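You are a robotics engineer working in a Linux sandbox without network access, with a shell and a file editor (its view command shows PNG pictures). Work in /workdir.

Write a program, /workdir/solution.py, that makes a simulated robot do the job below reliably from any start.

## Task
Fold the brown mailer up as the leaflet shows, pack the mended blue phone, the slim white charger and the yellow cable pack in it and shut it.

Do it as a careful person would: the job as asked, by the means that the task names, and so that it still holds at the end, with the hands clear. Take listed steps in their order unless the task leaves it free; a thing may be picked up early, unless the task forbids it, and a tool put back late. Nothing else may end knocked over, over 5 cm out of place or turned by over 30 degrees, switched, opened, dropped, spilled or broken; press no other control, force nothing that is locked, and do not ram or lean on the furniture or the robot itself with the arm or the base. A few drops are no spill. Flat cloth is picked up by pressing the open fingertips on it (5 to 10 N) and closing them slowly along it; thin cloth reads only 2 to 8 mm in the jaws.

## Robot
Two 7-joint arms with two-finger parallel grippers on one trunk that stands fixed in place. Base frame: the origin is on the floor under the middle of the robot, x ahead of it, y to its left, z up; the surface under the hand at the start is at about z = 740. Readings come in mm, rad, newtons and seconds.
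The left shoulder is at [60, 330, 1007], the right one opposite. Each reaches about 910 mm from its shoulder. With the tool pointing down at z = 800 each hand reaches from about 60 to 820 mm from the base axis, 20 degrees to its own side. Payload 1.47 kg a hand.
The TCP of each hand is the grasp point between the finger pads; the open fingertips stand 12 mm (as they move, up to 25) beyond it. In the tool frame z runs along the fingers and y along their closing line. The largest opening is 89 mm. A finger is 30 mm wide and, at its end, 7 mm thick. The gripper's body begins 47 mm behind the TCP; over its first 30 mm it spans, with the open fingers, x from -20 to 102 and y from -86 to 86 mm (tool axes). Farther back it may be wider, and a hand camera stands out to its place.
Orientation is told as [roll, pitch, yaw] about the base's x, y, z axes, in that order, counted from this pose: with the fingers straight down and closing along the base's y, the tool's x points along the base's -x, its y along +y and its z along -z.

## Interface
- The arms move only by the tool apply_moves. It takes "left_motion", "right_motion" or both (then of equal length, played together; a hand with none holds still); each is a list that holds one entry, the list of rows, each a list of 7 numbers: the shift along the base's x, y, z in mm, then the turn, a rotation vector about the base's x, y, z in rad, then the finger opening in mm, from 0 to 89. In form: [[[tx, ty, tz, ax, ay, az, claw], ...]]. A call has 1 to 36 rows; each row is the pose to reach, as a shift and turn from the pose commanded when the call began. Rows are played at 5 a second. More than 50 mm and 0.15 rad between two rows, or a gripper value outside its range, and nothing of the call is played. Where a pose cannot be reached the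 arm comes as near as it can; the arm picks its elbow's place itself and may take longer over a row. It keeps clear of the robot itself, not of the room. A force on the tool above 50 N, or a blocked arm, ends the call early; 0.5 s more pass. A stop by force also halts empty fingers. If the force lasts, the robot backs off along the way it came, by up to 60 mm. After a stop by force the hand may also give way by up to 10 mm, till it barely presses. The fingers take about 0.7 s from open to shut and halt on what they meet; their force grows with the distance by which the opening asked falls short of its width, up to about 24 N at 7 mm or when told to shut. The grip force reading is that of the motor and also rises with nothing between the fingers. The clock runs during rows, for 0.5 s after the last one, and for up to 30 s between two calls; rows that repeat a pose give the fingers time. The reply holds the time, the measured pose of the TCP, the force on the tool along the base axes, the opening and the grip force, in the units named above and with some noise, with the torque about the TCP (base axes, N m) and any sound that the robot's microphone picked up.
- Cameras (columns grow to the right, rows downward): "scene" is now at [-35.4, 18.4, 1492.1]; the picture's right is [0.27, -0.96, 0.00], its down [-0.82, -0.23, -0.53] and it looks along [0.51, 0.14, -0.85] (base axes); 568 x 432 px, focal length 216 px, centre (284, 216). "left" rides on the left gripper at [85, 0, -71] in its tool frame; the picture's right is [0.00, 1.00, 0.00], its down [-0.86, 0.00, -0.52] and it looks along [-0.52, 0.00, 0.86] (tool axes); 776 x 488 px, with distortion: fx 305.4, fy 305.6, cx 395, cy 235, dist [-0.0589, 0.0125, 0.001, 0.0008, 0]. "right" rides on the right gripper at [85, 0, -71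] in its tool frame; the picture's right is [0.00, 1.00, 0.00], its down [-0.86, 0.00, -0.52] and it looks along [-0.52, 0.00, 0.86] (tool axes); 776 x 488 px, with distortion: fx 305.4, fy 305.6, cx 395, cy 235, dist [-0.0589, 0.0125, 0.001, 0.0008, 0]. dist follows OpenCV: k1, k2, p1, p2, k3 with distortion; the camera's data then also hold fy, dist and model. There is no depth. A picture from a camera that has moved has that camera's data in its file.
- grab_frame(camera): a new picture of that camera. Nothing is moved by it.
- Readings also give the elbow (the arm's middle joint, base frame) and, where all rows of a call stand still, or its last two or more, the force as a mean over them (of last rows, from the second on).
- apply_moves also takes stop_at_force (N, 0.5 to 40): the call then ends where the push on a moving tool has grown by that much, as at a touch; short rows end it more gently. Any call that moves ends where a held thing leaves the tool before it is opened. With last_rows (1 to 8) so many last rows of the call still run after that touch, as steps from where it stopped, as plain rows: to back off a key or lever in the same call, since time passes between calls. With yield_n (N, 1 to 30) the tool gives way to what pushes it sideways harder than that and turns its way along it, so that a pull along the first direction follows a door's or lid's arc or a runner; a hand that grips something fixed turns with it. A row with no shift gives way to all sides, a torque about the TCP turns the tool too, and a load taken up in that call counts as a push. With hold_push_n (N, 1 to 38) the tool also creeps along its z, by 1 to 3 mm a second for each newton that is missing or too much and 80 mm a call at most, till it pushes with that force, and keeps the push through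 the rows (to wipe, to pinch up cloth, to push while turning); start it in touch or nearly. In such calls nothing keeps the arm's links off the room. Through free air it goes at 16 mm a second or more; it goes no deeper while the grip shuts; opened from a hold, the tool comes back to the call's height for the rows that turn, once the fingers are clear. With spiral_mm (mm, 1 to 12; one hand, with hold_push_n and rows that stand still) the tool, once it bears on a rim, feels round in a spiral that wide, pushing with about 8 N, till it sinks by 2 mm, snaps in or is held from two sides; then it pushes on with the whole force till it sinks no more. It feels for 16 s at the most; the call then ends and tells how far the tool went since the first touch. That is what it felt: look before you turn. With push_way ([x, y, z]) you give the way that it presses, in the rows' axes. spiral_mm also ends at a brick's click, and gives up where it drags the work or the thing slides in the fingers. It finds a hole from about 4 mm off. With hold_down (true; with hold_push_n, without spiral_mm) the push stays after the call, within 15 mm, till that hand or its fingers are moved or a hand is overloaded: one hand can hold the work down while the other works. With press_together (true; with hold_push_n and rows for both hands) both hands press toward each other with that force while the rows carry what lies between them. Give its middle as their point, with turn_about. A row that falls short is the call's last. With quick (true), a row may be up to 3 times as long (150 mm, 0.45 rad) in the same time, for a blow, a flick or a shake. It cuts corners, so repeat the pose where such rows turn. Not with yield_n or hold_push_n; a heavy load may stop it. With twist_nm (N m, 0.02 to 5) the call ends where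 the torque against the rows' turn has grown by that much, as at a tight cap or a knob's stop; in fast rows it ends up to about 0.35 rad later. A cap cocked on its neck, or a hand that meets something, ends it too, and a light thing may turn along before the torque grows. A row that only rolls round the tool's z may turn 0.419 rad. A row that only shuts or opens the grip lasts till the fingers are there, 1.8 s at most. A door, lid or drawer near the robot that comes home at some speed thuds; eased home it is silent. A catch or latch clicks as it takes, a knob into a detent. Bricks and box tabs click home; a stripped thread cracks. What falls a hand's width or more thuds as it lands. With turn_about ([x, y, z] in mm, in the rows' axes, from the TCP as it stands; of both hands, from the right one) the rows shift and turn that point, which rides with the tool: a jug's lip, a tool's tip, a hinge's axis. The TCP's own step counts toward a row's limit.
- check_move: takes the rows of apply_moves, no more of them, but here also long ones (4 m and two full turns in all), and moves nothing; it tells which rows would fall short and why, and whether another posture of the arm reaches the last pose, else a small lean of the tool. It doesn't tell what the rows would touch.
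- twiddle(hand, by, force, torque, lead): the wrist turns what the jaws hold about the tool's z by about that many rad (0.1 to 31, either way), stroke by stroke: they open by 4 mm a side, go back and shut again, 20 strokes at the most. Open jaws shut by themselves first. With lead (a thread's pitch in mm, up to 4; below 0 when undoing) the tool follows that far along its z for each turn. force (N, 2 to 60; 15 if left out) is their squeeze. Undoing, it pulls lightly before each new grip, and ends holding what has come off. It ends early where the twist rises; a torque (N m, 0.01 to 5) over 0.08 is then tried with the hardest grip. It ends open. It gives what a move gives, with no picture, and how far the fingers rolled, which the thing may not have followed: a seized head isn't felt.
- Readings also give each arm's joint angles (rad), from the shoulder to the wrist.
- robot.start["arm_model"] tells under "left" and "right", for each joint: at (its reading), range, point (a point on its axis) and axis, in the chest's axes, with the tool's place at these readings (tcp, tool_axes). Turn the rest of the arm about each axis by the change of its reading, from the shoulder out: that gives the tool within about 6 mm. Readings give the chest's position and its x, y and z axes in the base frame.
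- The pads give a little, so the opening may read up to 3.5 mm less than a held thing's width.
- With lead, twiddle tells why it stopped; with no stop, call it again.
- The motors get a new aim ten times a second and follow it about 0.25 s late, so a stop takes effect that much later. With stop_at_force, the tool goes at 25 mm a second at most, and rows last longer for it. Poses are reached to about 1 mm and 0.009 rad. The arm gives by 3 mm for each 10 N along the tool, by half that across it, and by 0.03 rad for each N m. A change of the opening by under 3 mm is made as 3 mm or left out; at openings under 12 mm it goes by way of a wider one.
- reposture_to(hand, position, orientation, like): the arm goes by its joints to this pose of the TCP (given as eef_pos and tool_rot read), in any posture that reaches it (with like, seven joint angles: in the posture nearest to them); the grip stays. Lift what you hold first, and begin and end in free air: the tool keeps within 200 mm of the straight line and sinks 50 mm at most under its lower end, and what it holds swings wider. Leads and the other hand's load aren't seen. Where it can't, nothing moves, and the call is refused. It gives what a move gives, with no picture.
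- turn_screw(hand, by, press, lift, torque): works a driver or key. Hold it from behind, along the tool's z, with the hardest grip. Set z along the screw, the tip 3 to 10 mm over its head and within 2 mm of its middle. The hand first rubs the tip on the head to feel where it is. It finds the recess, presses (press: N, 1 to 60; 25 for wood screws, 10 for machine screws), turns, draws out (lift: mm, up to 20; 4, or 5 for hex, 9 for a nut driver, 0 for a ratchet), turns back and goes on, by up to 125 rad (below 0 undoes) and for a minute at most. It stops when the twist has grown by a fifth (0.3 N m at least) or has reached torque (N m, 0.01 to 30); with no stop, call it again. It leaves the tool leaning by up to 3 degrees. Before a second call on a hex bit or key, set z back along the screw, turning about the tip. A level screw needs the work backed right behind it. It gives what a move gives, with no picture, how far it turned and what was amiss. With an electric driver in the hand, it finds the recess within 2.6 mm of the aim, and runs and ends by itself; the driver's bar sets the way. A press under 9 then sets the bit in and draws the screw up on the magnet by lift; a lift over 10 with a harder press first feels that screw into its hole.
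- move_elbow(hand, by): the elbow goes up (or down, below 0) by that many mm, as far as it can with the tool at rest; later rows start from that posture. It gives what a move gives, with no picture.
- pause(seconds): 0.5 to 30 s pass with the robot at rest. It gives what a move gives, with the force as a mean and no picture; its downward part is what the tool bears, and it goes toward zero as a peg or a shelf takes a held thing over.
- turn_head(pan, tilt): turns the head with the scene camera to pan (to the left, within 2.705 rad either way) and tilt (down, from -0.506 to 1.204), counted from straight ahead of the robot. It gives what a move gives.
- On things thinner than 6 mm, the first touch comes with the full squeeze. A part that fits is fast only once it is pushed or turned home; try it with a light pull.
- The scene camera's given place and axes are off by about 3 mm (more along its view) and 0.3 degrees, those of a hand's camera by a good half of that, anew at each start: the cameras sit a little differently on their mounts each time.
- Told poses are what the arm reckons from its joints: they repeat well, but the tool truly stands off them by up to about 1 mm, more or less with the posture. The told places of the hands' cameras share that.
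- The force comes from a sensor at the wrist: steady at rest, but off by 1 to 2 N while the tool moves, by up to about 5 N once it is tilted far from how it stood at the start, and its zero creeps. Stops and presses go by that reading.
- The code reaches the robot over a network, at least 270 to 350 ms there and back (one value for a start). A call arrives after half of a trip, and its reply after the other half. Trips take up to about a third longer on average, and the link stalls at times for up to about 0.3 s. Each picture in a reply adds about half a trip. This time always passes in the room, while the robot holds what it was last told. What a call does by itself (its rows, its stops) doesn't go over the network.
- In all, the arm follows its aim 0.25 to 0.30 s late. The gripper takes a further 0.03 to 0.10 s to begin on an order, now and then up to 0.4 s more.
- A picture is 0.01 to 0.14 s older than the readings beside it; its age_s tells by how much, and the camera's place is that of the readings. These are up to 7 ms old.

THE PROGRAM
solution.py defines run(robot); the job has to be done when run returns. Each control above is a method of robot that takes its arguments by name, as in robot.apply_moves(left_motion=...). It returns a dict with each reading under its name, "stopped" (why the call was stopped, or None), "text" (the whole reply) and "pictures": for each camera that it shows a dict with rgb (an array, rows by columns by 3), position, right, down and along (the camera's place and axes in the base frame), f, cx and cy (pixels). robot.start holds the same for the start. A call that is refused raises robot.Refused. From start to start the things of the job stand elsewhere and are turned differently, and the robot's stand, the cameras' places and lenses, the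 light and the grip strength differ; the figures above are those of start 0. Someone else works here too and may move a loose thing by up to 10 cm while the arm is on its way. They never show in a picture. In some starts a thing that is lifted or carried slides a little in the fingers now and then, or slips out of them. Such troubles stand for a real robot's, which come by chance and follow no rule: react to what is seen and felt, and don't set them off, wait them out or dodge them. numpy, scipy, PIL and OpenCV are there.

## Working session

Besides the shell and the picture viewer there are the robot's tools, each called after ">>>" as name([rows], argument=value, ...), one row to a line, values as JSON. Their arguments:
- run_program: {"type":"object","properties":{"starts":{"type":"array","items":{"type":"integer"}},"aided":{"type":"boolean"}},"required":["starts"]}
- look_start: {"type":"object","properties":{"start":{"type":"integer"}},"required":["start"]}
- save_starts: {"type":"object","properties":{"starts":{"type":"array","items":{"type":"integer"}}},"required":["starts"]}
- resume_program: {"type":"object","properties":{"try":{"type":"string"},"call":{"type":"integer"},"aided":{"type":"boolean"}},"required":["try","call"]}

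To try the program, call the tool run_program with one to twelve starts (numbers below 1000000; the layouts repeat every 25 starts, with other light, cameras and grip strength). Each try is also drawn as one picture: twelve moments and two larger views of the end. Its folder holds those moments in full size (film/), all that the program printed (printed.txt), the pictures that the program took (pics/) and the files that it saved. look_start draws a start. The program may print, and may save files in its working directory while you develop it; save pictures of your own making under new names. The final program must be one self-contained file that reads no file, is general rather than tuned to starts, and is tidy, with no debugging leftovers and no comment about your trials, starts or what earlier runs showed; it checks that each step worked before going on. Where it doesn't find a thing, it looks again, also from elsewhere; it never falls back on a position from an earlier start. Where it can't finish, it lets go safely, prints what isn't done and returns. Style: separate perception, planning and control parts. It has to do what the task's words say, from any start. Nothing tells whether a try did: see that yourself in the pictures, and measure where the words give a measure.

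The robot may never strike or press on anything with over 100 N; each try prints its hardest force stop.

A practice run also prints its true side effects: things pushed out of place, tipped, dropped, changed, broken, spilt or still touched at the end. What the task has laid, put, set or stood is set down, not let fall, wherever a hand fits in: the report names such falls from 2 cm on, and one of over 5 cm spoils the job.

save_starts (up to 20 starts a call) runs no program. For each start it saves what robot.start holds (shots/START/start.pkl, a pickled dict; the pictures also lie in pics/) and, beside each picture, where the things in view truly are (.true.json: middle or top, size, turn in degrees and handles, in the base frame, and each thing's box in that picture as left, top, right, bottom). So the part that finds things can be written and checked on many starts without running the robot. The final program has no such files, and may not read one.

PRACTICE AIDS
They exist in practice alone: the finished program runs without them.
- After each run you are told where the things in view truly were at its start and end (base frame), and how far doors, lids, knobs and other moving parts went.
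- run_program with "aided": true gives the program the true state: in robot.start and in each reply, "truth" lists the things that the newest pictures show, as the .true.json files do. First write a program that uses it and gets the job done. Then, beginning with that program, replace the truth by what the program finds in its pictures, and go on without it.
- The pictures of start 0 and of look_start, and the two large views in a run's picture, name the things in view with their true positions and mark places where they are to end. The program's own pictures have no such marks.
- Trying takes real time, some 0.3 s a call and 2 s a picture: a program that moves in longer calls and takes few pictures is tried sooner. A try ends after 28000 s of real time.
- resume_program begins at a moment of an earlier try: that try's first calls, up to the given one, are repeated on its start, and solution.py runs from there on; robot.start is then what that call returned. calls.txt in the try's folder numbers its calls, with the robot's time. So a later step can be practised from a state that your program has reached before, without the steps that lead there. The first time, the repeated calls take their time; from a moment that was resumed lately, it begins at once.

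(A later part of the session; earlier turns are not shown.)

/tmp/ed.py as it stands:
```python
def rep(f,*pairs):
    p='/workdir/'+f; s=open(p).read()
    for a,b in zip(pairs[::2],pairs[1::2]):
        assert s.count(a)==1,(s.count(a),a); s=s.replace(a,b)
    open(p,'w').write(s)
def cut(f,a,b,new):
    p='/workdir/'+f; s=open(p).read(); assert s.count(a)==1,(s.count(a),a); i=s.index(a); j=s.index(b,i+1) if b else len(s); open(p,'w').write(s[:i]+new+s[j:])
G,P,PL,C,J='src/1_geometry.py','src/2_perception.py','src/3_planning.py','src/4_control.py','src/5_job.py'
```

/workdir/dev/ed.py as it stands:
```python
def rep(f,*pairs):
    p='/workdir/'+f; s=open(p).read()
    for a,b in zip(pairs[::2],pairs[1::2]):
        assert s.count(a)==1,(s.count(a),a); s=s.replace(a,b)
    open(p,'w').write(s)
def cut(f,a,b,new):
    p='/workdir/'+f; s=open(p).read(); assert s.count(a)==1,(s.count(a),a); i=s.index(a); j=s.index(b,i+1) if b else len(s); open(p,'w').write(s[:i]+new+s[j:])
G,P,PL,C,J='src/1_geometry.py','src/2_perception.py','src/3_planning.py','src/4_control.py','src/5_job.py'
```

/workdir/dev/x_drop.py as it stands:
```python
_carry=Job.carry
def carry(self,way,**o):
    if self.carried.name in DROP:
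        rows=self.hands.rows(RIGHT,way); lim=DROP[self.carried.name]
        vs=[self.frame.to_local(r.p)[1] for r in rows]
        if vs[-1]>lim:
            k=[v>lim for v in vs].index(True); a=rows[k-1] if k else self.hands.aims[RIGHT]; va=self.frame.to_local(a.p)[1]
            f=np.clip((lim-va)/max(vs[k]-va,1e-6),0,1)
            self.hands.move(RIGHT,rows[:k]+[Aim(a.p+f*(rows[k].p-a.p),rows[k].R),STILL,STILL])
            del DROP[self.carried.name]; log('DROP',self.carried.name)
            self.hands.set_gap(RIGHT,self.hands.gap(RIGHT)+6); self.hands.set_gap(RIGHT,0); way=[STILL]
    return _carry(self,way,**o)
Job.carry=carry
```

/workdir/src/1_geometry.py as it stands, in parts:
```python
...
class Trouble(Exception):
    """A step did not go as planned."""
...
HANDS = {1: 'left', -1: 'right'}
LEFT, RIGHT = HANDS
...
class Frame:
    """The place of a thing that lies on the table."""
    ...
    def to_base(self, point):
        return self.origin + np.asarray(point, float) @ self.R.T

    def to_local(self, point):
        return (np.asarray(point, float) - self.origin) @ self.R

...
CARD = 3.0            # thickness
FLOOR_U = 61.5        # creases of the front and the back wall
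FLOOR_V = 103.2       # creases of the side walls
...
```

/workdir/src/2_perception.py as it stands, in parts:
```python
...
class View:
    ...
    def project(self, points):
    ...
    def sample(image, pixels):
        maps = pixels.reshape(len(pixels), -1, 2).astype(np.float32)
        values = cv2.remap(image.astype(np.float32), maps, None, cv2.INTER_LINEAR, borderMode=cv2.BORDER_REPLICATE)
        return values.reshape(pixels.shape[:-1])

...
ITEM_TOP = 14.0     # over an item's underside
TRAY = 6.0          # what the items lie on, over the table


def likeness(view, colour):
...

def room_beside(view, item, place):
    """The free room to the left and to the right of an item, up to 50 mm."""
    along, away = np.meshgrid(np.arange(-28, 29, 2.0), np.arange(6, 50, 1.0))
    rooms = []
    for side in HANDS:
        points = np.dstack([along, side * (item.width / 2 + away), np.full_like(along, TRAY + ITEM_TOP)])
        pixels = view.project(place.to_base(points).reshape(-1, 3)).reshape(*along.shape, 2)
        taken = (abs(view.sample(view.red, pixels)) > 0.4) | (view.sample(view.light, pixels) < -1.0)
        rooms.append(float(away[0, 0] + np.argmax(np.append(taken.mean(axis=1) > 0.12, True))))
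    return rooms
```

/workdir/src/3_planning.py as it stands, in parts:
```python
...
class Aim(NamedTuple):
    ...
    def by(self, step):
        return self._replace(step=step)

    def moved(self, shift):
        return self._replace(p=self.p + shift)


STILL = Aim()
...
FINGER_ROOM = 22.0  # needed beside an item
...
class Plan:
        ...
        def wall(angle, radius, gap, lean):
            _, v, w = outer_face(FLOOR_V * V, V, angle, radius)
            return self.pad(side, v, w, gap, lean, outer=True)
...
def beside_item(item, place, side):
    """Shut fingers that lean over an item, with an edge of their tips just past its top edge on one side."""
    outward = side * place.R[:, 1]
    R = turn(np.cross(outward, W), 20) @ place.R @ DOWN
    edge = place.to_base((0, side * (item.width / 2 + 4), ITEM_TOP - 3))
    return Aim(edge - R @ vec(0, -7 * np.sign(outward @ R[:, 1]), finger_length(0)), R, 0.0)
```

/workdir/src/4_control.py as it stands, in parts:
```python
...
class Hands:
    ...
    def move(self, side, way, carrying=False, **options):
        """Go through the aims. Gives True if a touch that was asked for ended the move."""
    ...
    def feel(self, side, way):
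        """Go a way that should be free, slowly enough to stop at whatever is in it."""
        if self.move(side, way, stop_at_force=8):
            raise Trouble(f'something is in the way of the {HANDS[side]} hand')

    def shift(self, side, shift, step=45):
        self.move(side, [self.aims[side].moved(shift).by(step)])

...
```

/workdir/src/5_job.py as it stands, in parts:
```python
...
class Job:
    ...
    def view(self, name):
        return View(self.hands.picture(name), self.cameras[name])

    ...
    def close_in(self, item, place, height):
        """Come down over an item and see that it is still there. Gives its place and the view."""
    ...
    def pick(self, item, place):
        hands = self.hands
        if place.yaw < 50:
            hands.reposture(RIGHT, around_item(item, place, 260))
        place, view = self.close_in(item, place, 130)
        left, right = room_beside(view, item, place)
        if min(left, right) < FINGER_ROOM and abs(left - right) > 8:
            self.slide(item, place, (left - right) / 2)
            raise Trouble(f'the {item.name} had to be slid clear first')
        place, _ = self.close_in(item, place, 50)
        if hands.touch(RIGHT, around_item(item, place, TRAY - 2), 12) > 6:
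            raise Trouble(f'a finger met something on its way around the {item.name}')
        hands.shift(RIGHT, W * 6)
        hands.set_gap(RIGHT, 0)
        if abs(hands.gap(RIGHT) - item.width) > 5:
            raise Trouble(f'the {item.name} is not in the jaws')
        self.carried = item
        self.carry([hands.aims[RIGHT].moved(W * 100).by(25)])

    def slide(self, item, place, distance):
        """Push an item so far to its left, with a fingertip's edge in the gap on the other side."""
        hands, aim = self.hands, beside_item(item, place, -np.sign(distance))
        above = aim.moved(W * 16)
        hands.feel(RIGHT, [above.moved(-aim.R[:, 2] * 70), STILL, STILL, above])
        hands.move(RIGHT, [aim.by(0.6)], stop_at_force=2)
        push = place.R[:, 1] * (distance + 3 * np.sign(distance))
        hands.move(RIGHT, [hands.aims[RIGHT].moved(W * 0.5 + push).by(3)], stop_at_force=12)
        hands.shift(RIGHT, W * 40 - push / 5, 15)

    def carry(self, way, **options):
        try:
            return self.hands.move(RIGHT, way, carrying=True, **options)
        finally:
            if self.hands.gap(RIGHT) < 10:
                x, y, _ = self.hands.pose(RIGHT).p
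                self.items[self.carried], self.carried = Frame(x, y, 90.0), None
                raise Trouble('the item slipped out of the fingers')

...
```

>>> resume_program(try="067_start28", call=259, aided=true)

```text
start 28: the program ran to its end; ended at 892 s after 81 calls; force stops 0; side effects: post charger was dropped, not set down; slim white charger was let fall 9 cm into its place; picture: runs/071_start28/film.png
truly, at the start (base frame, mm): brown mailer middle [433.0, 171.0, 741.0], turned -75.0 degrees; mended blue phone middle [412.0, -147.0, 754.0], turned -5.0 degrees; brown mailer inside top [437.0, 172.0, 743.0], turned -75.0 degrees; slim white charger middle [507.0, -155.0, 754.0], turned -5.0 degrees; yellow cable pack middle [591.0, -163.0, 754.0], turned -95.0 degrees; brown mailer left back ear middle [490.0, 318.0, 741.0], turned to 0.0 degrees (shut 90.0, open 0.0); brown mailer back wall middle [524.0, 195.0, 741.0], turned to -0.0 degrees (shut 90.0, open 0.0); brown mailer left outer wall middle [398.0, 302.0, 741.0], turned to 0.0 degrees (shut 90.0, open 0.0); brown mailer left wall top middle [389.0, 337.0, 741.0], turned to 0.0 degrees (shut 90.0, open 0.0); brown mailer left lid wing middle [584.0, 331.0, 741.0], turned to 0.0 degrees (shut 90.0, open 0.0); brown mailer lid middle [613.0, 218.0, 741.0], turned to -0.0 degrees (shut 90.0, open 0.0); brown mailer left inner wall middle [380.0, 371.0, 741.0], turned to 0.0 degrees (shut 90.0, open 0.0); small job board middle [512.0, -156.0, 759.0], turned -95.0 degrees; brown mailer left front ear middle [310.0, 270.0, 741.0], turned to -0.0 degrees (shut 90.0, open 0.0); brown mailer front wall middle [342.0, 147.0, 741.0], turned to 0.0 degrees (shut 90.0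, open 0.0); brown mailer right back ear middle [555.0, 71.0, 741.0], turned to 0.0 degrees (shut 90.0, open 0.0)
truly, at the end (base frame, mm): brown mailer middle [482.0, 176.0, 741.0], turned -114.0 degrees; mended blue phone middle [412.0, -147.0, 754.0], turned -5.0 degrees; brown mailer inside top [485.0, 175.0, 743.0], turned -114.0 degrees; slim white charger middle [372.0, 42.0, 748.0], turned -117.0 degrees; yellow cable pack middle [591.0, -163.0, 754.0], turned -95.0 degrees; brown mailer right lid wing middle [491.0, 45.0, 867.0], turned to 1.1 degrees (shut 90.0, open 0.0); brown mailer tuck flap middle [538.0, 151.0, 955.0], turned to 0.3 degrees (shut 90.0, open 0.0); brown mailer left lid wing middle [585.0, 257.0, 867.0], turned to 0.8 degrees (shut 90.0, open 0.0); brown mailer right wall top middle [441.0, 85.0, 807.0], turned to 81.5 degrees (shut 90.0, open 0.0); brown mailer right front ear middle [409.0, 99.0, 773.0], turned to 89.5 degrees (shut 90.0, open 0.0); brown mailer lid middle [538.0, 151.0, 866.0], turned to 0.8 degrees (shut 90.0, open 0.0); brown mailer right outer wall middle [439.0, 82.0, 774.0], turned to 89.6 degrees (shut 90.0, open 0.0); brown mailer right inner wall middle [442.0, 88.0, 776.0], turned to 97.8 degrees (shut 90.0, open 0.0); brown mailer left wall top middle [522.0, 268.0, 807.0], turned to 82.0 degrees (shut 90.0, open 0.0); brown mailer right back ear middle [472.0, 71.0, 773.0], turned to 89.5 degrees (shut 90.0, open 0.0); brown mailer left outer wall middle [524.0, 271.0, 774.0], turned to 89.6 degrees (shut 90.0, open 0.0)
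truly, parts that move: brown mailer left back ear turns from 90 (shut) to 0 (open) degrees: 0 at the start, 0 to 0 on the way, 0 at the end; brown mailer back wall turns from 90 (shut) to 0 (open) degrees: -0 at the start, -0 to 89.3 on the way, 89.3 at the end; brown mailer left outer wall turns from 90 (shut) to 0 (open) degrees: 0 at the start, 0 to 89.6 on the way, 89.6 at the end; brown mailer left wall top turns from 90 (shut) to 0 (open) degrees: 0 at the start, 0 to 82 on the way, 82 at the end; brown mailer left lid wing turns from 90 (shut) to 0 (open) degrees: 0 at the start, 0 to 0.8 on the way, 0.8 at the end; brown mailer lid turns from 90 (shut) to 0 (open) degrees: -0 at the start, -0 to 1 on the way, 0.8 at the end; brown mailer left inner wall turns from 90 (shut) to 0 (open) degrees: 0 at the start, 0 to 97.3 on the way, 97.3 at the end; brown mailer left front ear turns from 90 (shut) to 0 (open) degrees: -0 at the start, -0 to -0 on the way, -0 at the end
Could not pack the charger: the item slipped out of the fingers
Could not pack the charger: a finger met something on its way around the charger
Could not pack the charger: a finger met something on its way around the charger
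Could not pack the charger: a finger met something on its way around the charger
Could not pack the charger: a finger met something on its way around the charger
Not done: pack the charger, pack the cable pack, pack the phone, fold the right wing, fold the left wing, fold the tuck flap, shut the lid
```

```bash
cd /workdir; grep -v '^OBS' runs/071_start28/log.txt | sed -n '22,75p'
```

```text
#280 742s carry<carry<put r -50,-280,105 F 0,-0,-1 g51  
#281 744s carry<carry<put r -34,-181,98 F 0,-0,-0 g51  
#283 747s carry<put<pack r -34,-151,98 F 1,-0,-1 g51  
DROP charger
#284 749s set_gap<carry<put r -34,-150,98 F 0,-0,-0 g56  
#285 751s set_gap<carry<put r -34,-150,96 F 1,-0,-0 g0  
#286 752s carry<carry<put r -34,-150,96 F 0,-0,-0 g0  
TROUBLE pack the charger the item slipped out of the fingers
#287 754s withdraw<back_off r -34,-150,155 F 0,-1,-0 g0  
#288 756s withdraw<back_off r -34,-151,246 F 0,-0,-0 g0  
== pack the charger (call 288)
#290 758s locate<pack<logged r -34,-151,245 F 0,-0,-0 g0  
#291 764s reposture<locate<pack r -34,-150,188 F 0,-0,-0 g0  q[ 0.9  0.1 -0.1  1.9  0.   1.1  2.2]
#292 765s locate<pack<logged r -34,-150,200 F 0,-0,-0 g89  
ITEM  293 charger [-0.1  0.5] 0 true [372.0, 42.0, 748.0] 0
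#294 772s reposture<pick<pack r -45,-163,270 F 0,-0,-1 g89  q[ 0.7  0.   0.1  1.9 -0.   1.3 -1.8]
#295 778s feel<close_in<pick r -44,-163,133 F 0,-0,-1 g66  
ITEM  296 charger [-0.9  3.2] 0 true [372.0, 42.0, 748.0] 0
ROOM 296 charger [30.0, 50.0]
#297 783s feel<close_in<pick r -46,-162,53 F 0,-0,-1 g66  
ITEM  298 charger [-3.6  2.3] 0 true [372.0, 42.0, 748.0] 0
#299 786s touch<pick<pack r -49,-163,16 F 1,-0,-0 g66  
TROUBLE pack the charger a finger met something on its way around the charger
#300 788s withdraw<back_off r -48,-163,77 F 0,-0,-0 g66  
#301 790s withdraw<back_off r -48,-163,251 F 0,-0,-0 g66  
== pack the charger (call 301)
#303 792s locate<pack<logged r -48,-164,251 F 0,-0,-0 g66  
#304 798s reposture<locate<pack r -48,-164,193 F 0,-0,-0 g66  q[0.8 0.1 0.1 2.  0.  1.1 2.3]
#305 799s locate<pack<logged r -48,-164,200 F 0,-0,0 g89  
ITEM  306 charger [-0.1  0.5] 0 true [372.0, 42.0, 748.0] 0
#307 806s reposture<pick<pack r -45,-164,271 F 0,-0,-0 g89  q[ 0.7  0.   0.2  1.9 -0.   1.3 -1.8]
#308 812s feel<close_in<pick r -45,-164,132 F 0,-0,-0 g66  
ITEM  309 charger [-1.8  1.4] 0 true [372.0, 42.0, 748.0] 0
ROOM 309 charger [33.0, 50.0]
#310 817s feel<close_in<pick r -46,-164,53 F 1,-0,-0 g66  
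ITEM  311 charger [-3.6  2.4] -4 true [372.0, 42.0, 748.0] 0
#312 820s touch<pick<pack r -49,-163,16 F 1,-0,-0 g66  
TROUBLE pack the charger a finger met something on its way around the charger
#313 822s withdraw<back_off r -49,-164,75 F 0,0,-0 g66  
#314 824s withdraw<back_off r -49,-164,251 F 1,-0,-1 g66  
== pack the charger (call 314)
#316 826s locate<pack<logged r -48,-165,251 F 1,-0,-1 g66  
#317 832s reposture<locate<pack r -48,-164,192 F 0,-1,-0 g66  q[ 0.7  0.1  0.2  2.  -0.   1.1  2.3]
#318 833s locate<pack<logged r -48,-164,200 F 0,-0,-0 g89  
ITEM  319 charger [0.  0.6] 0 true [372.0, 42.0, 748.0] 0
#320 840s reposture<pick<pack r -44,-164,271 F 1,-0,-0 g89  q[ 0.6  0.   0.3  1.9 -0.   1.3 -1.8]
#321 846s feel<close_in<pick r -45,-164,132 F 1,-0,-0 g66  
ITEM  322 charger [-1.8  1.5] 0 true [372.0, 42.0, 748.0] 0
ROOM 322 charger [33.0, 50.0]
#323 850s feel<close_in<pick r -46,-165,53 F 1,-1,-1 g66  
ITEM  324 charger [-3.5  2.6] -4 true [372.0, 42.0, 748.0] 0
#325 854s touch<pick<pack r -49,-164,15 F 0,-0,-0 g66  @481,176,-23.6 
TROUBLE pack the charger a finger met something on its way around the charger
#326 856s withdraw<back_off r -48,-164,75 F 1,-0,-0 g66  
```

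View /workdir/runs/071_start28/film.png

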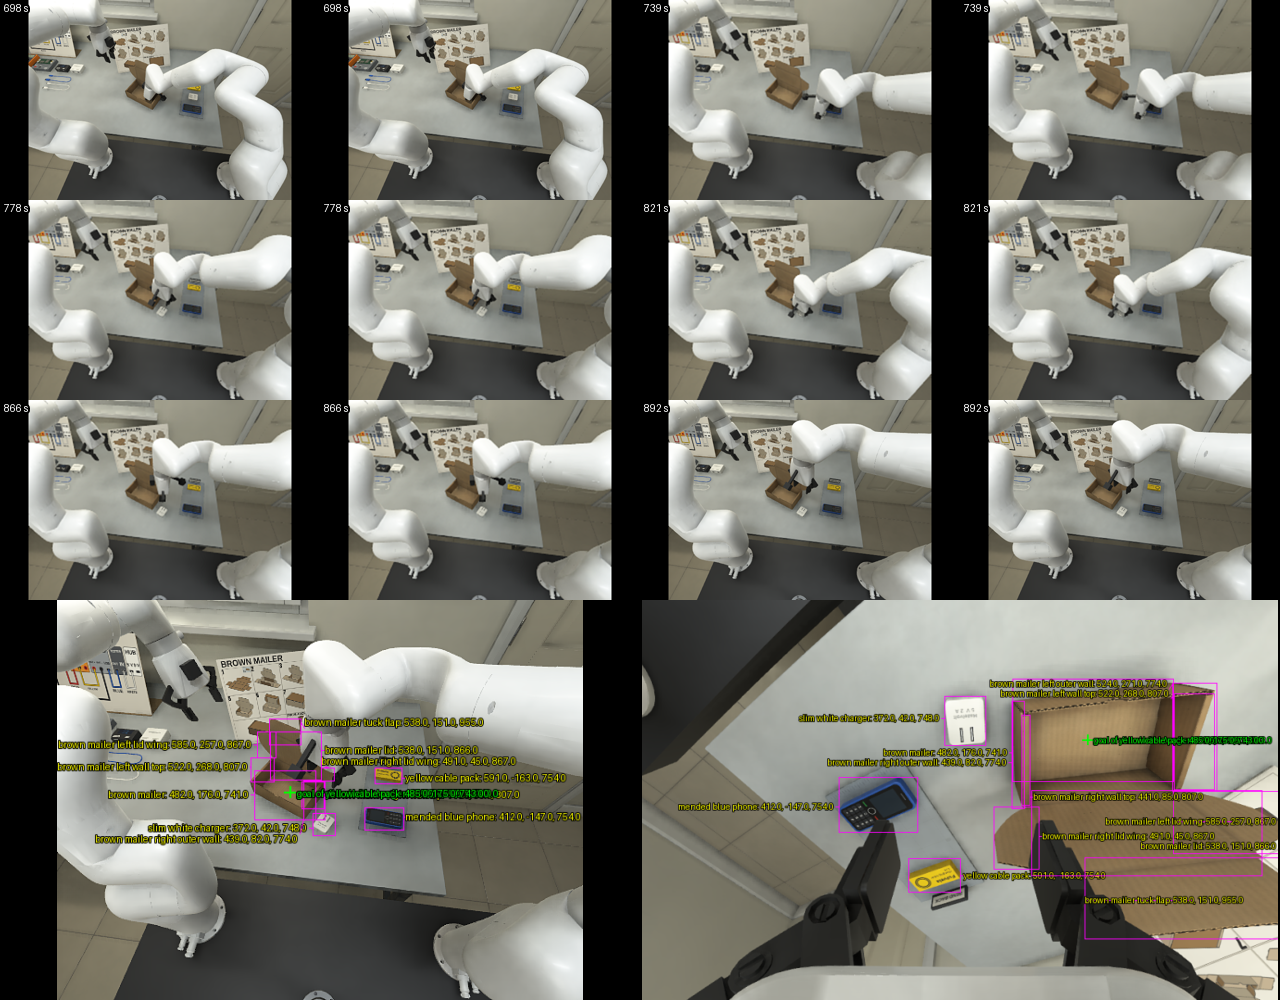

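```bash
cd /workdir; cat > /tmp/e.py <<'EOF'
from ed import *
cut(P, "def room_beside(view, item, place):", "    return rooms", '''def room_beside(view, item, place, mailer):
    """The free room to the left and to the right of an item, up to 50 mm. The knuckles need more from a wall."""
    along, away = np.meshgrid(np.arange(-28, 29, 2.0), np.arange(6, 50, 1.0))
    rooms = []
    for side in HANDS:
        points = np.dstack([along, side * (item.width / 2 + away), np.full_like(along, TRAY + ITEM_TOP)])
        pixels = view.project(place.to_base(points).reshape(-1, 3)).reshape(*along.shape, 2)
        taken = (abs(view.sample(view.red, pixels)) > 0.4) | (view.sample(view.light, pixels) < -1.0)
        knuckles = mailer.to_local(place.to_base(points + side * V * KNUCKLE))
        taken |= np.all(abs(knuckles[..., :2]) < (FLOOR_U + CARD, FLOOR_V + CARD), axis=-1)
        rooms.append(float(away[0, 0] + np.argmax(np.append(taken.mean(axis=1) > 0.12, True))))
''')
rep(P, """TRAY = 6.0          # what the items lie on, over the table
""", """TRAY = 6.0          # what the items lie on, over the table
KNUCKLE = 32.0      # how much farther than a fingertip its knuckle stands out
""")
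rep(J, "room_beside(view, item, place)", "room_beside(view, item, place, self.frame)")
EOF
./py /tmp/e.py; tail -n 18 src/2_perception.py; grep -n "room_beside" dev/*.py
```

```text
def find_item(views, item, near, reach, height=TRAY):
    """The item's place (its length along the frame's x) within `reach` of a point, or None."""
    score, *place = max(match_item(view, item, near, reach, height) for view in views)
    return Frame(*place) if score > item.plain else None


def room_beside(view, item, place, mailer):
    """The free room to the left and to the right of an item, up to 50 mm. The knuckles need more from a wall."""
    along, away = np.meshgrid(np.arange(-28, 29, 2.0), np.arange(6, 50, 1.0))
    rooms = []
    for side in HANDS:
        points = np.dstack([along, side * (item.width / 2 + away), np.full_like(along, TRAY + ITEM_TOP)])
        pixels = view.project(place.to_base(points).reshape(-1, 3)).reshape(*along.shape, 2)
        taken = (abs(view.sample(view.red, pixels)) > 0.4) | (view.sample(view.light, pixels) < -1.0)
        knuckles = mailer.to_local(place.to_base(points + side * V * KNUCKLE))
        taken |= np.all(abs(knuckles[..., :2]) < (FLOOR_U + CARD, FLOOR_V + CARD), axis=-1)
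        rooms.append(float(away[0, 0] + np.argmax(np.append(taken.mean(axis=1) > 0.12, True))))
    return rooms
dev/dbg.py:70:_room=room_beside
dev/dbg.py:71:def room_beside(*a):
dev/mock.py:60:def room_beside(*a): return 50,50
```

```bash
cd /workdir; cat > /tmp/e.py <<'EOF'
from ed import *
rep(J, """        place, view = self.close_in(item, place, 130)
        left, right = room_beside(view, item, place, self.frame)
        if min(left, right) < FINGER_ROOM and abs(left - right) > 8:
            self.slide(item, place, (left - right) / 2)
            raise Trouble(f'the {item.name} had to be slid clear first')
        place, _ = self.close_in(item, place, 50)
""", """        place, _ = self.close_in(item, self.make_room(item, place), 50)
""")
cut(J, "    def slide(self, item, place, distance):", "    def carry(self", '''    def make_room(self, item, place):
        """Slide an item away from what is close beside it, until the fingers fit around it. Gives its place."""
        for _ in range(4):
            place, view = self.close_in(item, place, 130)
            left, right = room_beside(view, item, place, self.frame)
            if min(left, right) >= FINGER_ROOM or abs(left - right) <= 8:
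                return place
            place = self.slide(item, place, (left - right) / 2)
        raise Trouble(f'there is no room for the fingers beside the {item.name}')

    def slide(self, item, place, distance):
        """Push an item so far to its left, with a fingertip's edge in the gap on the other side."""
        hands, aim = self.hands, beside_item(item, place, -np.sign(distance))
        above, push = aim.moved(W * 16), place.R[:, 1] * (distance + 3 * np.sign(distance))
        hands.feel(RIGHT, [above.moved(-aim.R[:, 2] * 70), STILL, STILL, above])
        hands.move(RIGHT, [aim.by(0.6)], stop_at_force=2)
        hands.move(RIGHT, [hands.aims[RIGHT].moved(W * 0.5 + push).by(3)], stop_at_force=12)
        hands.shift(RIGHT, W * 90 - push / 5, 15)
        return Frame(*place.to_base(V * distance)[:2], place.yaw)

''')
EOF
./py /tmp/e.py; sed -n '/def pick/,/def put/p' src/5_job.py;  ./mk "RESCUE=False; RESUME=['/workdir/runs/067_start28/state_259.pkl']; DROP={'charger':-150,'cable pack':-140,'phone':-30}
$(cat dev/x_drop.py)"
```

```text
    def pick(self, item, place):
        hands = self.hands
        if place.yaw < 50:
            hands.reposture(RIGHT, around_item(item, place, 260))
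        place, _ = self.close_in(item, self.make_room(item, place), 50)
        if hands.touch(RIGHT, around_item(item, place, TRAY - 2), 12) > 6:
            raise Trouble(f'a finger met something on its way around the {item.name}')
        hands.shift(RIGHT, W * 6)
        hands.set_gap(RIGHT, 0)
        if abs(hands.gap(RIGHT) - item.width) > 5:
            raise Trouble(f'the {item.name} is not in the jaws')
        self.carried = item
        self.carry([hands.aims[RIGHT].moved(W * 100).by(25)])

    def make_room(self, item, place):
        """Slide an item away from what is close beside it, until the fingers fit around it. Gives its place."""
        for _ in range(4):
            place, view = self.close_in(item, place, 130)
            left, right = room_beside(view, item, place, self.frame)
            if min(left, right) >= FINGER_ROOM or abs(left - right) <= 8:
                return place
            place = self.slide(item, place, (left - right) / 2)
        raise Trouble(f'there is no room for the fingers beside the {item.name}')

    def slide(self, item, place, distance):
        """Push an item so far to its left, with a fingertip's edge in the gap on the other side."""
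        hands, aim = self.hands, beside_item(item, place, -np.sign(distance))
        above, push = aim.moved(W * 16), place.R[:, 1] * (distance + 3 * np.sign(distance))
        hands.feel(RIGHT, [above.moved(-aim.R[:, 2] * 70), STILL, STILL, above])
        hands.move(RIGHT, [aim.by(0.6)], stop_at_force=2)
        hands.move(RIGHT, [hands.aims[RIGHT].moved(W * 0.5 + push).by(3)], stop_at_force=12)
        hands.shift(RIGHT, W * 90 - push / 5, 15)
        return Frame(*place.to_base(V * distance)[:2], place.yaw)

    def carry(self, way, **options):
        try:
            return self.hands.move(RIGHT, way, carrying=True, **options)
        finally:
            if self.hands.gap(RIGHT) < 10:
                x, y, _ = self.hands.pose(RIGHT).p
                self.items[self.carried], self.carried = Frame(x, y, 90.0), None
                raise Trouble('the item slipped out of the fingers')

    def put(self, item):
```

>>> resume_program(try="067_start28", call=259, aided=true)

```text
start 28: the program ran to its end; ended at 1253 s after 232 calls; force stops 0; side effects: post phone was dropped, not set down; mended blue phone was let fall 7 cm into its place; picture: runs/072_start28/film.png
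truly, at the start (base frame, mm): brown mailer middle [433.0, 171.0, 741.0], turned -75.0 degrees; mended blue phone middle [412.0, -147.0, 754.0], turned -5.0 degrees; brown mailer inside top [437.0, 172.0, 743.0], turned -75.0 degrees; slim white charger middle [507.0, -155.0, 754.0], turned -5.0 degrees; yellow cable pack middle [591.0, -163.0, 754.0], turned -95.0 degrees; brown mailer left back ear middle [490.0, 318.0, 741.0], turned to 0.0 degrees (shut 90.0, open 0.0); brown mailer back wall middle [524.0, 195.0, 741.0], turned to -0.0 degrees (shut 90.0, open 0.0); brown mailer left outer wall middle [398.0, 302.0, 741.0], turned to 0.0 degrees (shut 90.0, open 0.0); brown mailer left wall top middle [389.0, 337.0, 741.0], turned to 0.0 degrees (shut 90.0, open 0.0); brown mailer left lid wing middle [584.0, 331.0, 741.0], turned to 0.0 degrees (shut 90.0, open 0.0); brown mailer lid middle [613.0, 218.0, 741.0], turned to -0.0 degrees (shut 90.0, open 0.0); brown mailer left inner wall middle [380.0, 371.0, 741.0], turned to 0.0 degrees (shut 90.0, open 0.0); small job board middle [512.0, -156.0, 759.0], turned -95.0 degrees; brown mailer left front ear middle [310.0, 270.0, 741.0], turned to -0.0 degrees (shut 90.0, open 0.0); brown mailer front wall middle [342.0, 147.0, 741.0], turned to 0.0 degrees (shut 90.0, open 0.0); brown mailer right back ear middle [555.0, 71.0, 741.0], turned to 0.0 degrees (shut 90.0, open 0.0)
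truly, at the end (base frame, mm): brown mailer left wall top middle [520.0, 270.0, 807.0], turned to 82.3 degrees (shut 90.0, open 0.0); brown mailer right wall top middle [438.0, 87.0, 807.0], turned to 81.7 degrees (shut 90.0, open 0.0); brown mailer left lid wing middle [517.0, 260.0, 780.0], turned to 94.9 degrees (shut 90.0, open 0.0); brown mailer right lid wing middle [443.0, 97.0, 780.0], turned to 95.6 degrees (shut 90.0, open 0.0); brown mailer left outer wall middle [521.0, 273.0, 774.0], turned to 89.6 degrees (shut 90.0, open 0.0); brown mailer right outer wall middle [437.0, 84.0, 774.0], turned to 89.6 degrees (shut 90.0, open 0.0); brown mailer left inner wall middle [519.0, 267.0, 775.0], turned to 97.0 degrees (shut 90.0, open 0.0); brown mailer right inner wall middle [440.0, 91.0, 775.0], turned to 97.6 degrees (shut 90.0, open 0.0); brown mailer lid middle [480.0, 178.0, 804.0], turned to 91.5 degrees (shut 90.0, open 0.0); brown mailer front wall middle [423.0, 204.0, 774.0], turned to 89.3 degrees (shut 90.0, open 0.0); brown mailer tuck flap middle [426.0, 203.0, 773.0], turned to 88.1 degrees (shut 90.0, open 0.0); brown mailer back wall middle [535.0, 154.0, 774.0], turned to 90.7 degrees (shut 90.0, open 0.0); small job board middle [512.0, -156.0, 759.0], turned -95.0 degrees; mailer leaflet middle [835.0, 251.0, 873.0], turned -71.0 degrees
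truly, parts that move: brown mailer left back ear turns from 90 (shut) to 0 (open) degrees: 0 at the start, 0 to 90 on the way, 89.6 at the end; brown mailer back wall turns from 90 (shut) to 0 (open) degrees: -0 at the start, -0 to 91.2 on the way, 90.7 at the end; brown mailer left outer wall turns from 90 (shut) to 0 (open) degrees: 0 at the start, 0 to 90.4 on the way, 89.6 at the end; brown mailer left wall top turns from 90 (shut) to 0 (open) degrees: 0 at the start, 0 to 82.3 on the way, 82.3 at the end; brown mailer left lid wing turns from 90 (shut) to 0 (open) degrees: 0 at the start, 0 to 165.5 on the way, 94.9 at the end; brown mailer lid turns from 90 (shut) to 0 (open) degrees: -0 at the start, -3.9 to 91.5 on the way, 91.5 at the end; brown mailer left inner wall turns from 90 (shut) to 0 (open) degrees: 0 at the start, 0 to 97.3 on the way, 97 at the end; brown mailer left front ear turns from 90 (shut) to 0 (open) degrees: -0 at the start, -0 to 90 on the way, 89.5 at the end
Could not pack the charger: the item slipped out of the fingers
Could not pack the cable pack: the item slipped out of the fingers
Could not pack the phone: the item slipped out of the fingers
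The mailer is packed and shut.
```

```bash
cd /workdir; grep -v '^OBS' runs/072_start28/log.txt | grep -E 'ROOM|slide|TROUBLE|DROP|==' | head -40; ./mk final; awk 'length>120' src/*.py; wc -l solution.py; cp solution.py /tmp/final_a.py
```

```text
== pack the charger (call 259)
ROOM 272 charger [39.0, 37.0]
DROP charger
TROUBLE pack the charger the item slipped out of the fingers
== pack the charger (call 288)
ROOM 296 charger [6.0, 50.0]
#297 783s feel<slide<make_room r -26,-119,29 F 0,-0,-1 g0  
#298 788s slide<make_room<pick r -26,-120,15 F 0,-1,-0 g0  
#299 791s slide<make_room<pick r -30,-144,16 F 0,-0,-0 g0  
#300 794s slide<make_room<pick r -30,-139,105 F 0,-0,-1 g0  
ROOM 302 charger [11.0, 50.0]
#303 802s feel<slide<make_room r -31,-141,29 F 0,-0,-0 g0  
#304 808s slide<make_room<pick r -30,-141,15 F 1,-1,0 g0  
#305 811s slide<make_room<pick r -35,-163,16 F 0,0,-0 g0  
#306 813s slide<make_room<pick r -34,-159,106 F 0,-0,-1 g0  
ROOM 308 charger [31.0, 50.0]
== pack the cable pack (call 324)
ROOM 331 cable pack [50.0, 50.0]
DROP cable pack
TROUBLE pack the cable pack the item slipped out of the fingers
== pack the cable pack (call 347)
ROOM 355 cable pack [6.0, 50.0]
#356 930s feel<slide<make_room r -27,-110,29 F 0,0,-0 g0  @481,177,-24.1 
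#357 936s slide<make_room<pick r -27,-110,14 F 1,0,-0 g0  
#358 939s slide<make_room<pick r -27,-135,15 F 1,0,-0 g0  
#359 941s slide<make_room<pick r -27,-130,105 F 1,-0,-0 g0  
ROOM 361 cable pack [6.0, 50.0]
#362 950s feel<slide<make_room r -27,-132,29 F 1,-0,-0 g0  
#363 956s slide<make_room<pick r -27,-132,14 F 0,0,0 g0  
#364 959s slide<make_room<pick r -27,-157,15 F 1,-0,-0 g0  
#365 961s slide<make_room<pick r -27,-152,105 F 0,0,-0 g0  
ROOM 367 cable pack [26.0, 50.0]
== pack the phone (call 383)
ROOM 390 phone [50.0, 50.0]
DROP phone
TROUBLE pack the phone the item slipped out of the fingers
== pack the phone (call 405)
== fold the right wing (call 410)
== fold the left wing (call 432)
== fold the tuck flap (call 451)
1619 solution.py
```

>>> run_program(starts=[40,41,42,43,44,45,46,47,48,49,50,51], aided=false)

```text
start 40: the program ran to its end; ended at 1045 s after 418 calls; force stops 0; side effects: none; picture: runs/073_start40/film.png
truly, at the start (base frame, mm): brown mailer middle [374.0, 223.0, 741.0], turned -84.0 degrees; mended blue phone middle [599.0, -138.0, 754.0], turned 170.0 degrees; brown mailer inside top [378.0, 223.0, 743.0], turned -84.0 degrees; slim white charger middle [506.0, -122.0, 754.0], turned 170.0 degrees; yellow cable pack middle [422.0, -107.0, 754.0], turned 80.0 degrees; small job board middle [501.0, -121.0, 759.0], turned 80.0 degrees; brown mailer right inner wall middle [396.0, 17.0, 741.0], turned to 0.0 degrees (shut 90.0, open 0.0); brown mailer back wall middle [467.0, 233.0, 741.0], turned to -0.0 degrees (shut 90.0, open 0.0); brown mailer right wall top middle [392.0, 52.0, 741.0], turned to 0.0 degrees (shut 90.0, open 0.0); brown mailer left back ear middle [452.0, 359.0, 741.0], turned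 to 0.0 degrees (shut 90.0, open 0.0); brown mailer lid middle [559.0, 243.0, 741.0], turned to -0.0 degrees (shut 90.0, open 0.0); brown mailer left lid wing middle [547.0, 358.0, 741.0], turned to 0.0 degrees (shut 90.0, open 0.0); brown mailer left outer wall middle [359.0, 358.0, 741.0], turned to 0.0 degrees (shut 90.0, open 0.0); brown mailer right outer wall middle [388.0, 87.0, 741.0], turned to 0.0 degrees (shut 90.0, open 0.0); brown mailer right back ear middle [480.0, 106.0, 741.0], turned to 0.0 degrees (shut 90.0, open 0.0); brown mailer left wall top middle [355.0, 393.0, 741.0], turned to 0.0 degrees (shut 90.0, open 0.0)
truly, at the end (base frame, mm): brown mailer left wall top middle [522.0, 266.0, 807.0], turned to 81.2 degrees (shut 90.0, open 0.0); brown mailer right wall top middle [441.0, 83.0, 807.0], turned to 83.6 degrees (shut 90.0, open 0.0); brown mailer left lid wing middle [519.0, 257.0, 780.0], turned to 94.7 degrees (shut 90.0, open 0.0); brown mailer right lid wing middle [445.0, 92.0, 780.0], turned to 93.2 degrees (shut 90.0, open 0.0); brown mailer left outer wall middle [524.0, 269.0, 774.0], turned to 89.6 degrees (shut 90.0, open 0.0); brown mailer right outer wall middle [439.0, 80.0, 774.0], turned to 89.6 degrees (shut 90.0, open 0.0); brown mailer left inner wall middle [521.0, 263.0, 776.0], turned to 98.1 degrees (shut 90.0, open 0.0); brown mailer right inner wall middle [442.0, 87.0, 775.0], turned to 95.7 degrees (shut 90.0, open 0.0); brown mailer lid middle [482.0, 175.0, 804.0], turned to 91.5 degrees (shut 90.0, open 0.0); brown mailer front wall middle [425.0, 200.0, 774.0], turned to 89.3 degrees (shut 90.0, open 0.0); brown mailer tuck flap middle [428.0, 199.0, 773.0], turned to 88.1 degrees (shut 90.0, open 0.0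); brown mailer back wall middle [537.0, 150.0, 774.0], turned to 90.7 degrees (shut 90.0, open 0.0); small job board middle [501.0, -121.0, 759.0], turned 80.0 degrees; mailer leaflet middle [895.0, 267.0, 873.0], turned -73.0 degrees
truly, parts that move: brown mailer right inner wall turns from 90 (shut) to 0 (open) degrees: 0 at the start, 0 to 108.3 on the way, 95.7 at the end; brown mailer back wall turns from 90 (shut) to 0 (open) degrees: -0 at the start, -0 to 148 on the way, 90.7 at the end; brown mailer right wall top turns from 90 (shut) to 0 (open) degrees: 0 at the start, -0.7 to 99.4 on the way, 83.6 at the end; brown mailer left back ear turns from 90 (shut) to 0 (open) degrees: 0 at the start, -27.8 to 155.1 on the way, 89.6 at the end; brown mailer lid turns from 90 (shut) to 0 (open) degrees: -0 at the start, -3.8 to 91.5 on the way, 91.5 at the end; brown mailer left lid wing turns from 90 (shut) to 0 (open) degrees: 0 at the start, 0 to 167.1 on the way, 94.7 at the end; brown mailer left outer wall turns from 90 (shut) to 0 (open) degrees: 0 at the start, 0 to 90.4 on the way, 89.6 at the end; brown mailer right outer wall turns from 90 (shut) to 0 (open) degrees: 0 at the start, -0.3 to 90.4 on the way, 89.6 at the end
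The mailer is packed and shut.

start 41: the program ran to its end; ended at 1033 s after 418 calls; force stops 0; side effects: none; picture: runs/073_start41/film.png
truly, at the start (base frame, mm): brown mailer middle [477.0, 239.0, 741.0], turned -115.0 degrees; mended blue phone middle [651.0, -155.0, 754.0], turned -176.0 degrees; brown mailer inside top [481.0, 238.0, 743.0], turned -115.0 degrees; slim white charger middle [556.0, -160.0, 754.0], turned -176.0 degrees; yellow cable pack middle [471.0, -166.0, 754.0], turned 94.0 degrees; brown mailer right outer wall middle [420.0, 116.0, 741.0], turned to 0.0 degrees (shut 90.0, open 0.0); brown mailer right wall top middle [405.0, 84.0, 741.0], turned to 0.0 degrees (shut 90.0, open 0.0); brown mailer right front ear middle [339.0, 163.0, 741.0], turned to -0.0 degrees (shut 90.0, open 0.0); brown mailer front wall middle [392.0, 279.0, 741.0], turned to 0.0 degrees (shut 90.0, open 0.0); brown mailer right back ear middle [508.0, 85.0, 741.0], turned to 0.0 degrees (shut 90.0, open 0.0); brown mailer right inner wall middle [390.0, 51.0, 741.0], turned to 0.0 degrees (shut 90.0, open 0.0); brown mailer back wall middle [563.0, 200.0, 741.0], turned to -0.0 degrees (shut 90.0, open 0.0); brown mailer right lid wing middle [598.0, 55.0, 741.0], turned to 0.0 degrees (shut 90.0, open 0.0); brown mailer lid middle [646.0, 161.0, 741.0], turned to 0.0 degrees (shut 90.0, open 0.0); brown mailer left outer wall middle [534.0, 363.0, 741.0], turned to 0.0 degrees (shut 90.0, open 0.0); brown mailer left front ear middle [447.0, 394.0, 741.0], turned to -0.0 degrees (shut 90.0, open 0.0)
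truly, at the end (base frame, mm): brown mailer right wall top middle [440.0, 84.0, 807.0], turned to 81.7 degrees (shut 90.0, open 0.0); brown mailer left wall top middle [522.0, 267.0, 807.0], turned to 83.1 degrees (shut 90.0, open 0.0); brown mailer right lid wing middle [445.0, 92.0, 780.0], turned to 93.4 degrees (shut 90.0, open 0.0); brown mailer left lid wing middle [519.0, 257.0, 780.0], turned to 94.7 degrees (shut 90.0, open 0.0); brown mailer right outer wall middle [439.0, 81.0, 774.0], turned to 89.6 degrees (shut 90.0, open 0.0); brown mailer left outer wall middle [523.0, 270.0, 774.0], turned to 89.6 degrees (shut 90.0, open 0.0); brown mailer right inner wall middle [442.0, 87.0, 775.0], turned to 97.6 degrees (shut 90.0, open 0.0); brown mailer left inner wall middle [520.0, 264.0, 775.0], turned to 96.3 degrees (shut 90.0, open 0.0); brown mailer lid middle [482.0, 175.0, 804.0], turned to 91.5 degrees (shut 90.0, open 0.0); brown mailer front wall middle [425.0, 201.0, 774.0], turned to 89.3 degrees (shut 90.0, open 0.0); brown mailer tuck flap middle [428.0, 199.0, 773.0], turned to 88.1 degrees (shut 90.0, open 0.0); brown mailer back wall middle [537.0, 151.0, 774.0], turned to 90.7 degrees (shut 90.0, open 0.0); small job board middle [551.0, -161.0, 759.0], turned 94.0 degrees
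truly, parts that move: brown mailer right outer wall turns from 90 (shut) to 0 (open) degrees: 0 at the start, -0.3 to 90.4 on the way, 89.6 at the end; brown mailer right wall top turns from 90 (shut) to 0 (open) degrees: 0 at the start, -0.7 to 99.6 on the way, 81.7 at the end; brown mailer right front ear turns from 90 (shut) to 0 (open) degrees: -0 at the start, -27.6 to 157.9 on the way, 89.5 at the end; brown mailer front wall turns from 90 (shut) to 0 (open) degrees: 0 at the start, 0 to 147.7 on the way, 89.3 at the end; brown mailer right back ear turns from 90 (shut) to 0 (open) degrees: 0 at the start, -27.8 to 155 on the way, 89.6 at the end; brown mailer right inner wall turns from 90 (shut) to 0 (open) degrees: 0 at the start, 0 to 108.2 on the way, 97.6 at the end; brown mailer back wall turns from 90 (shut) to 0 (open) degrees: -0 at the start, -0 to 148 on the way, 90.7 at the end; brown mailer right lid wing turns from 90 (shut) to 0 (open) degrees: 0 at the start, 0 to 162.8 on the way, 93.4 at the end
The mailer is packed and shut.

start 42: the program ran to its end; ended at 1071 s after 416 calls; force stops 0; side effects: none; picture: runs/073_start42/film.png
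truly, at the start (base frame, mm): brown mailer middle [459.0, 187.0, 741.0], turned -69.0 degrees; mended blue phone middle [720.0, -127.0, 754.0], turned -150.0 degrees; brown mailer inside top [462.0, 189.0, 743.0], turned -69.0 degrees; slim white charger middle [637.0, -174.0, 754.0], turned -150.0 degrees; yellow cable pack middle [563.0, -216.0, 754.0], turned 120.0 degrees; brown mailer front wall middle [371.0, 154.0, 741.0], turned to 0.0 degrees (shut 90.0, open 0.0); brown mailer back wall middle [547.0, 221.0, 741.0], turned to -0.0 degrees (shut 90.0, open 0.0); brown mailer right outer wall middle [507.0, 60.0, 741.0], turned to 0.0 degrees (shut 90.0, open 0.0); brown mailer right front ear middle [417.0, 35.0, 741.0], turned to -0.0 degrees (shut 90.0, open 0.0); small job board middle [633.0, -176.0, 759.0], turned 120.0 degrees; brown mailer left outer wall middle [410.0, 314.0, 741.0], turned to 0.0 degrees (shut 90.0, open 0.0); brown mailer left front ear middle [327.0, 273.0, 741.0], turned to -0.0 degrees (shut 90.0, open 0.0); brown mailer right inner wall middle [532.0, -7.0, 741.0], turned to 0.0 degrees (shut 90.0, open 0.0); brown mailer right wall top middle [520.0, 26.0, 741.0], turned to 0.0 degrees (shut 90.0, open 0.0); brown mailer right back ear middle [591.0, 101.0, 741.0], turned to 0.0 degrees (shut 90.0, open 0.0); brown mailer left wall top middle [398.0, 348.0, 741.0], turned to 0.0 degrees (shut 90.0, open 0.0)
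truly, at the end (base frame, mm): brown mailer right wall top middle [440.0, 83.0, 807.0], turned to 82.4 degrees (shut 90.0, open 0.0); brown mailer left wall top middle [520.0, 267.0, 807.0], turned to 81.3 degrees (shut 90.0, open 0.0); brown mailer right lid wing middle [444.0, 92.0, 780.0], turned to 94.0 degrees (shut 90.0, open 0.0); brown mailer left lid wing middle [517.0, 257.0, 780.0], turned to 94.8 degrees (shut 90.0, open 0.0); brown mailer right outer wall middle [438.0, 80.0, 774.0], turned to 89.6 degrees (shut 90.0, open 0.0); brown mailer left outer wall middle [522.0, 270.0, 774.0], turned to 89.6 degrees (shut 90.0, open 0.0); brown mailer right inner wall middle [441.0, 87.0, 775.0], turned to 96.9 degrees (shut 90.0, open 0.0); brown mailer left inner wall middle [519.0, 263.0, 776.0], turned to 98.0 degrees (shut 90.0, open 0.0); brown mailer lid middle [481.0, 175.0, 804.0], turned to 91.5 degrees (shut 90.0, open 0.0); brown mailer front wall middle [423.0, 200.0, 774.0], turned to 89.3 degrees (shut 90.0, open 0.0); brown mailer tuck flap middle [426.0, 199.0, 773.0], turned to 88.1 degrees (shut 90.0, open 0.0); brown mailer back wall middle [536.0, 150.0, 774.0], turned to 90.7 degrees (shut 90.0, open 0.0); small job board middle [633.0, -176.0, 759.0], turned 120.0 degrees
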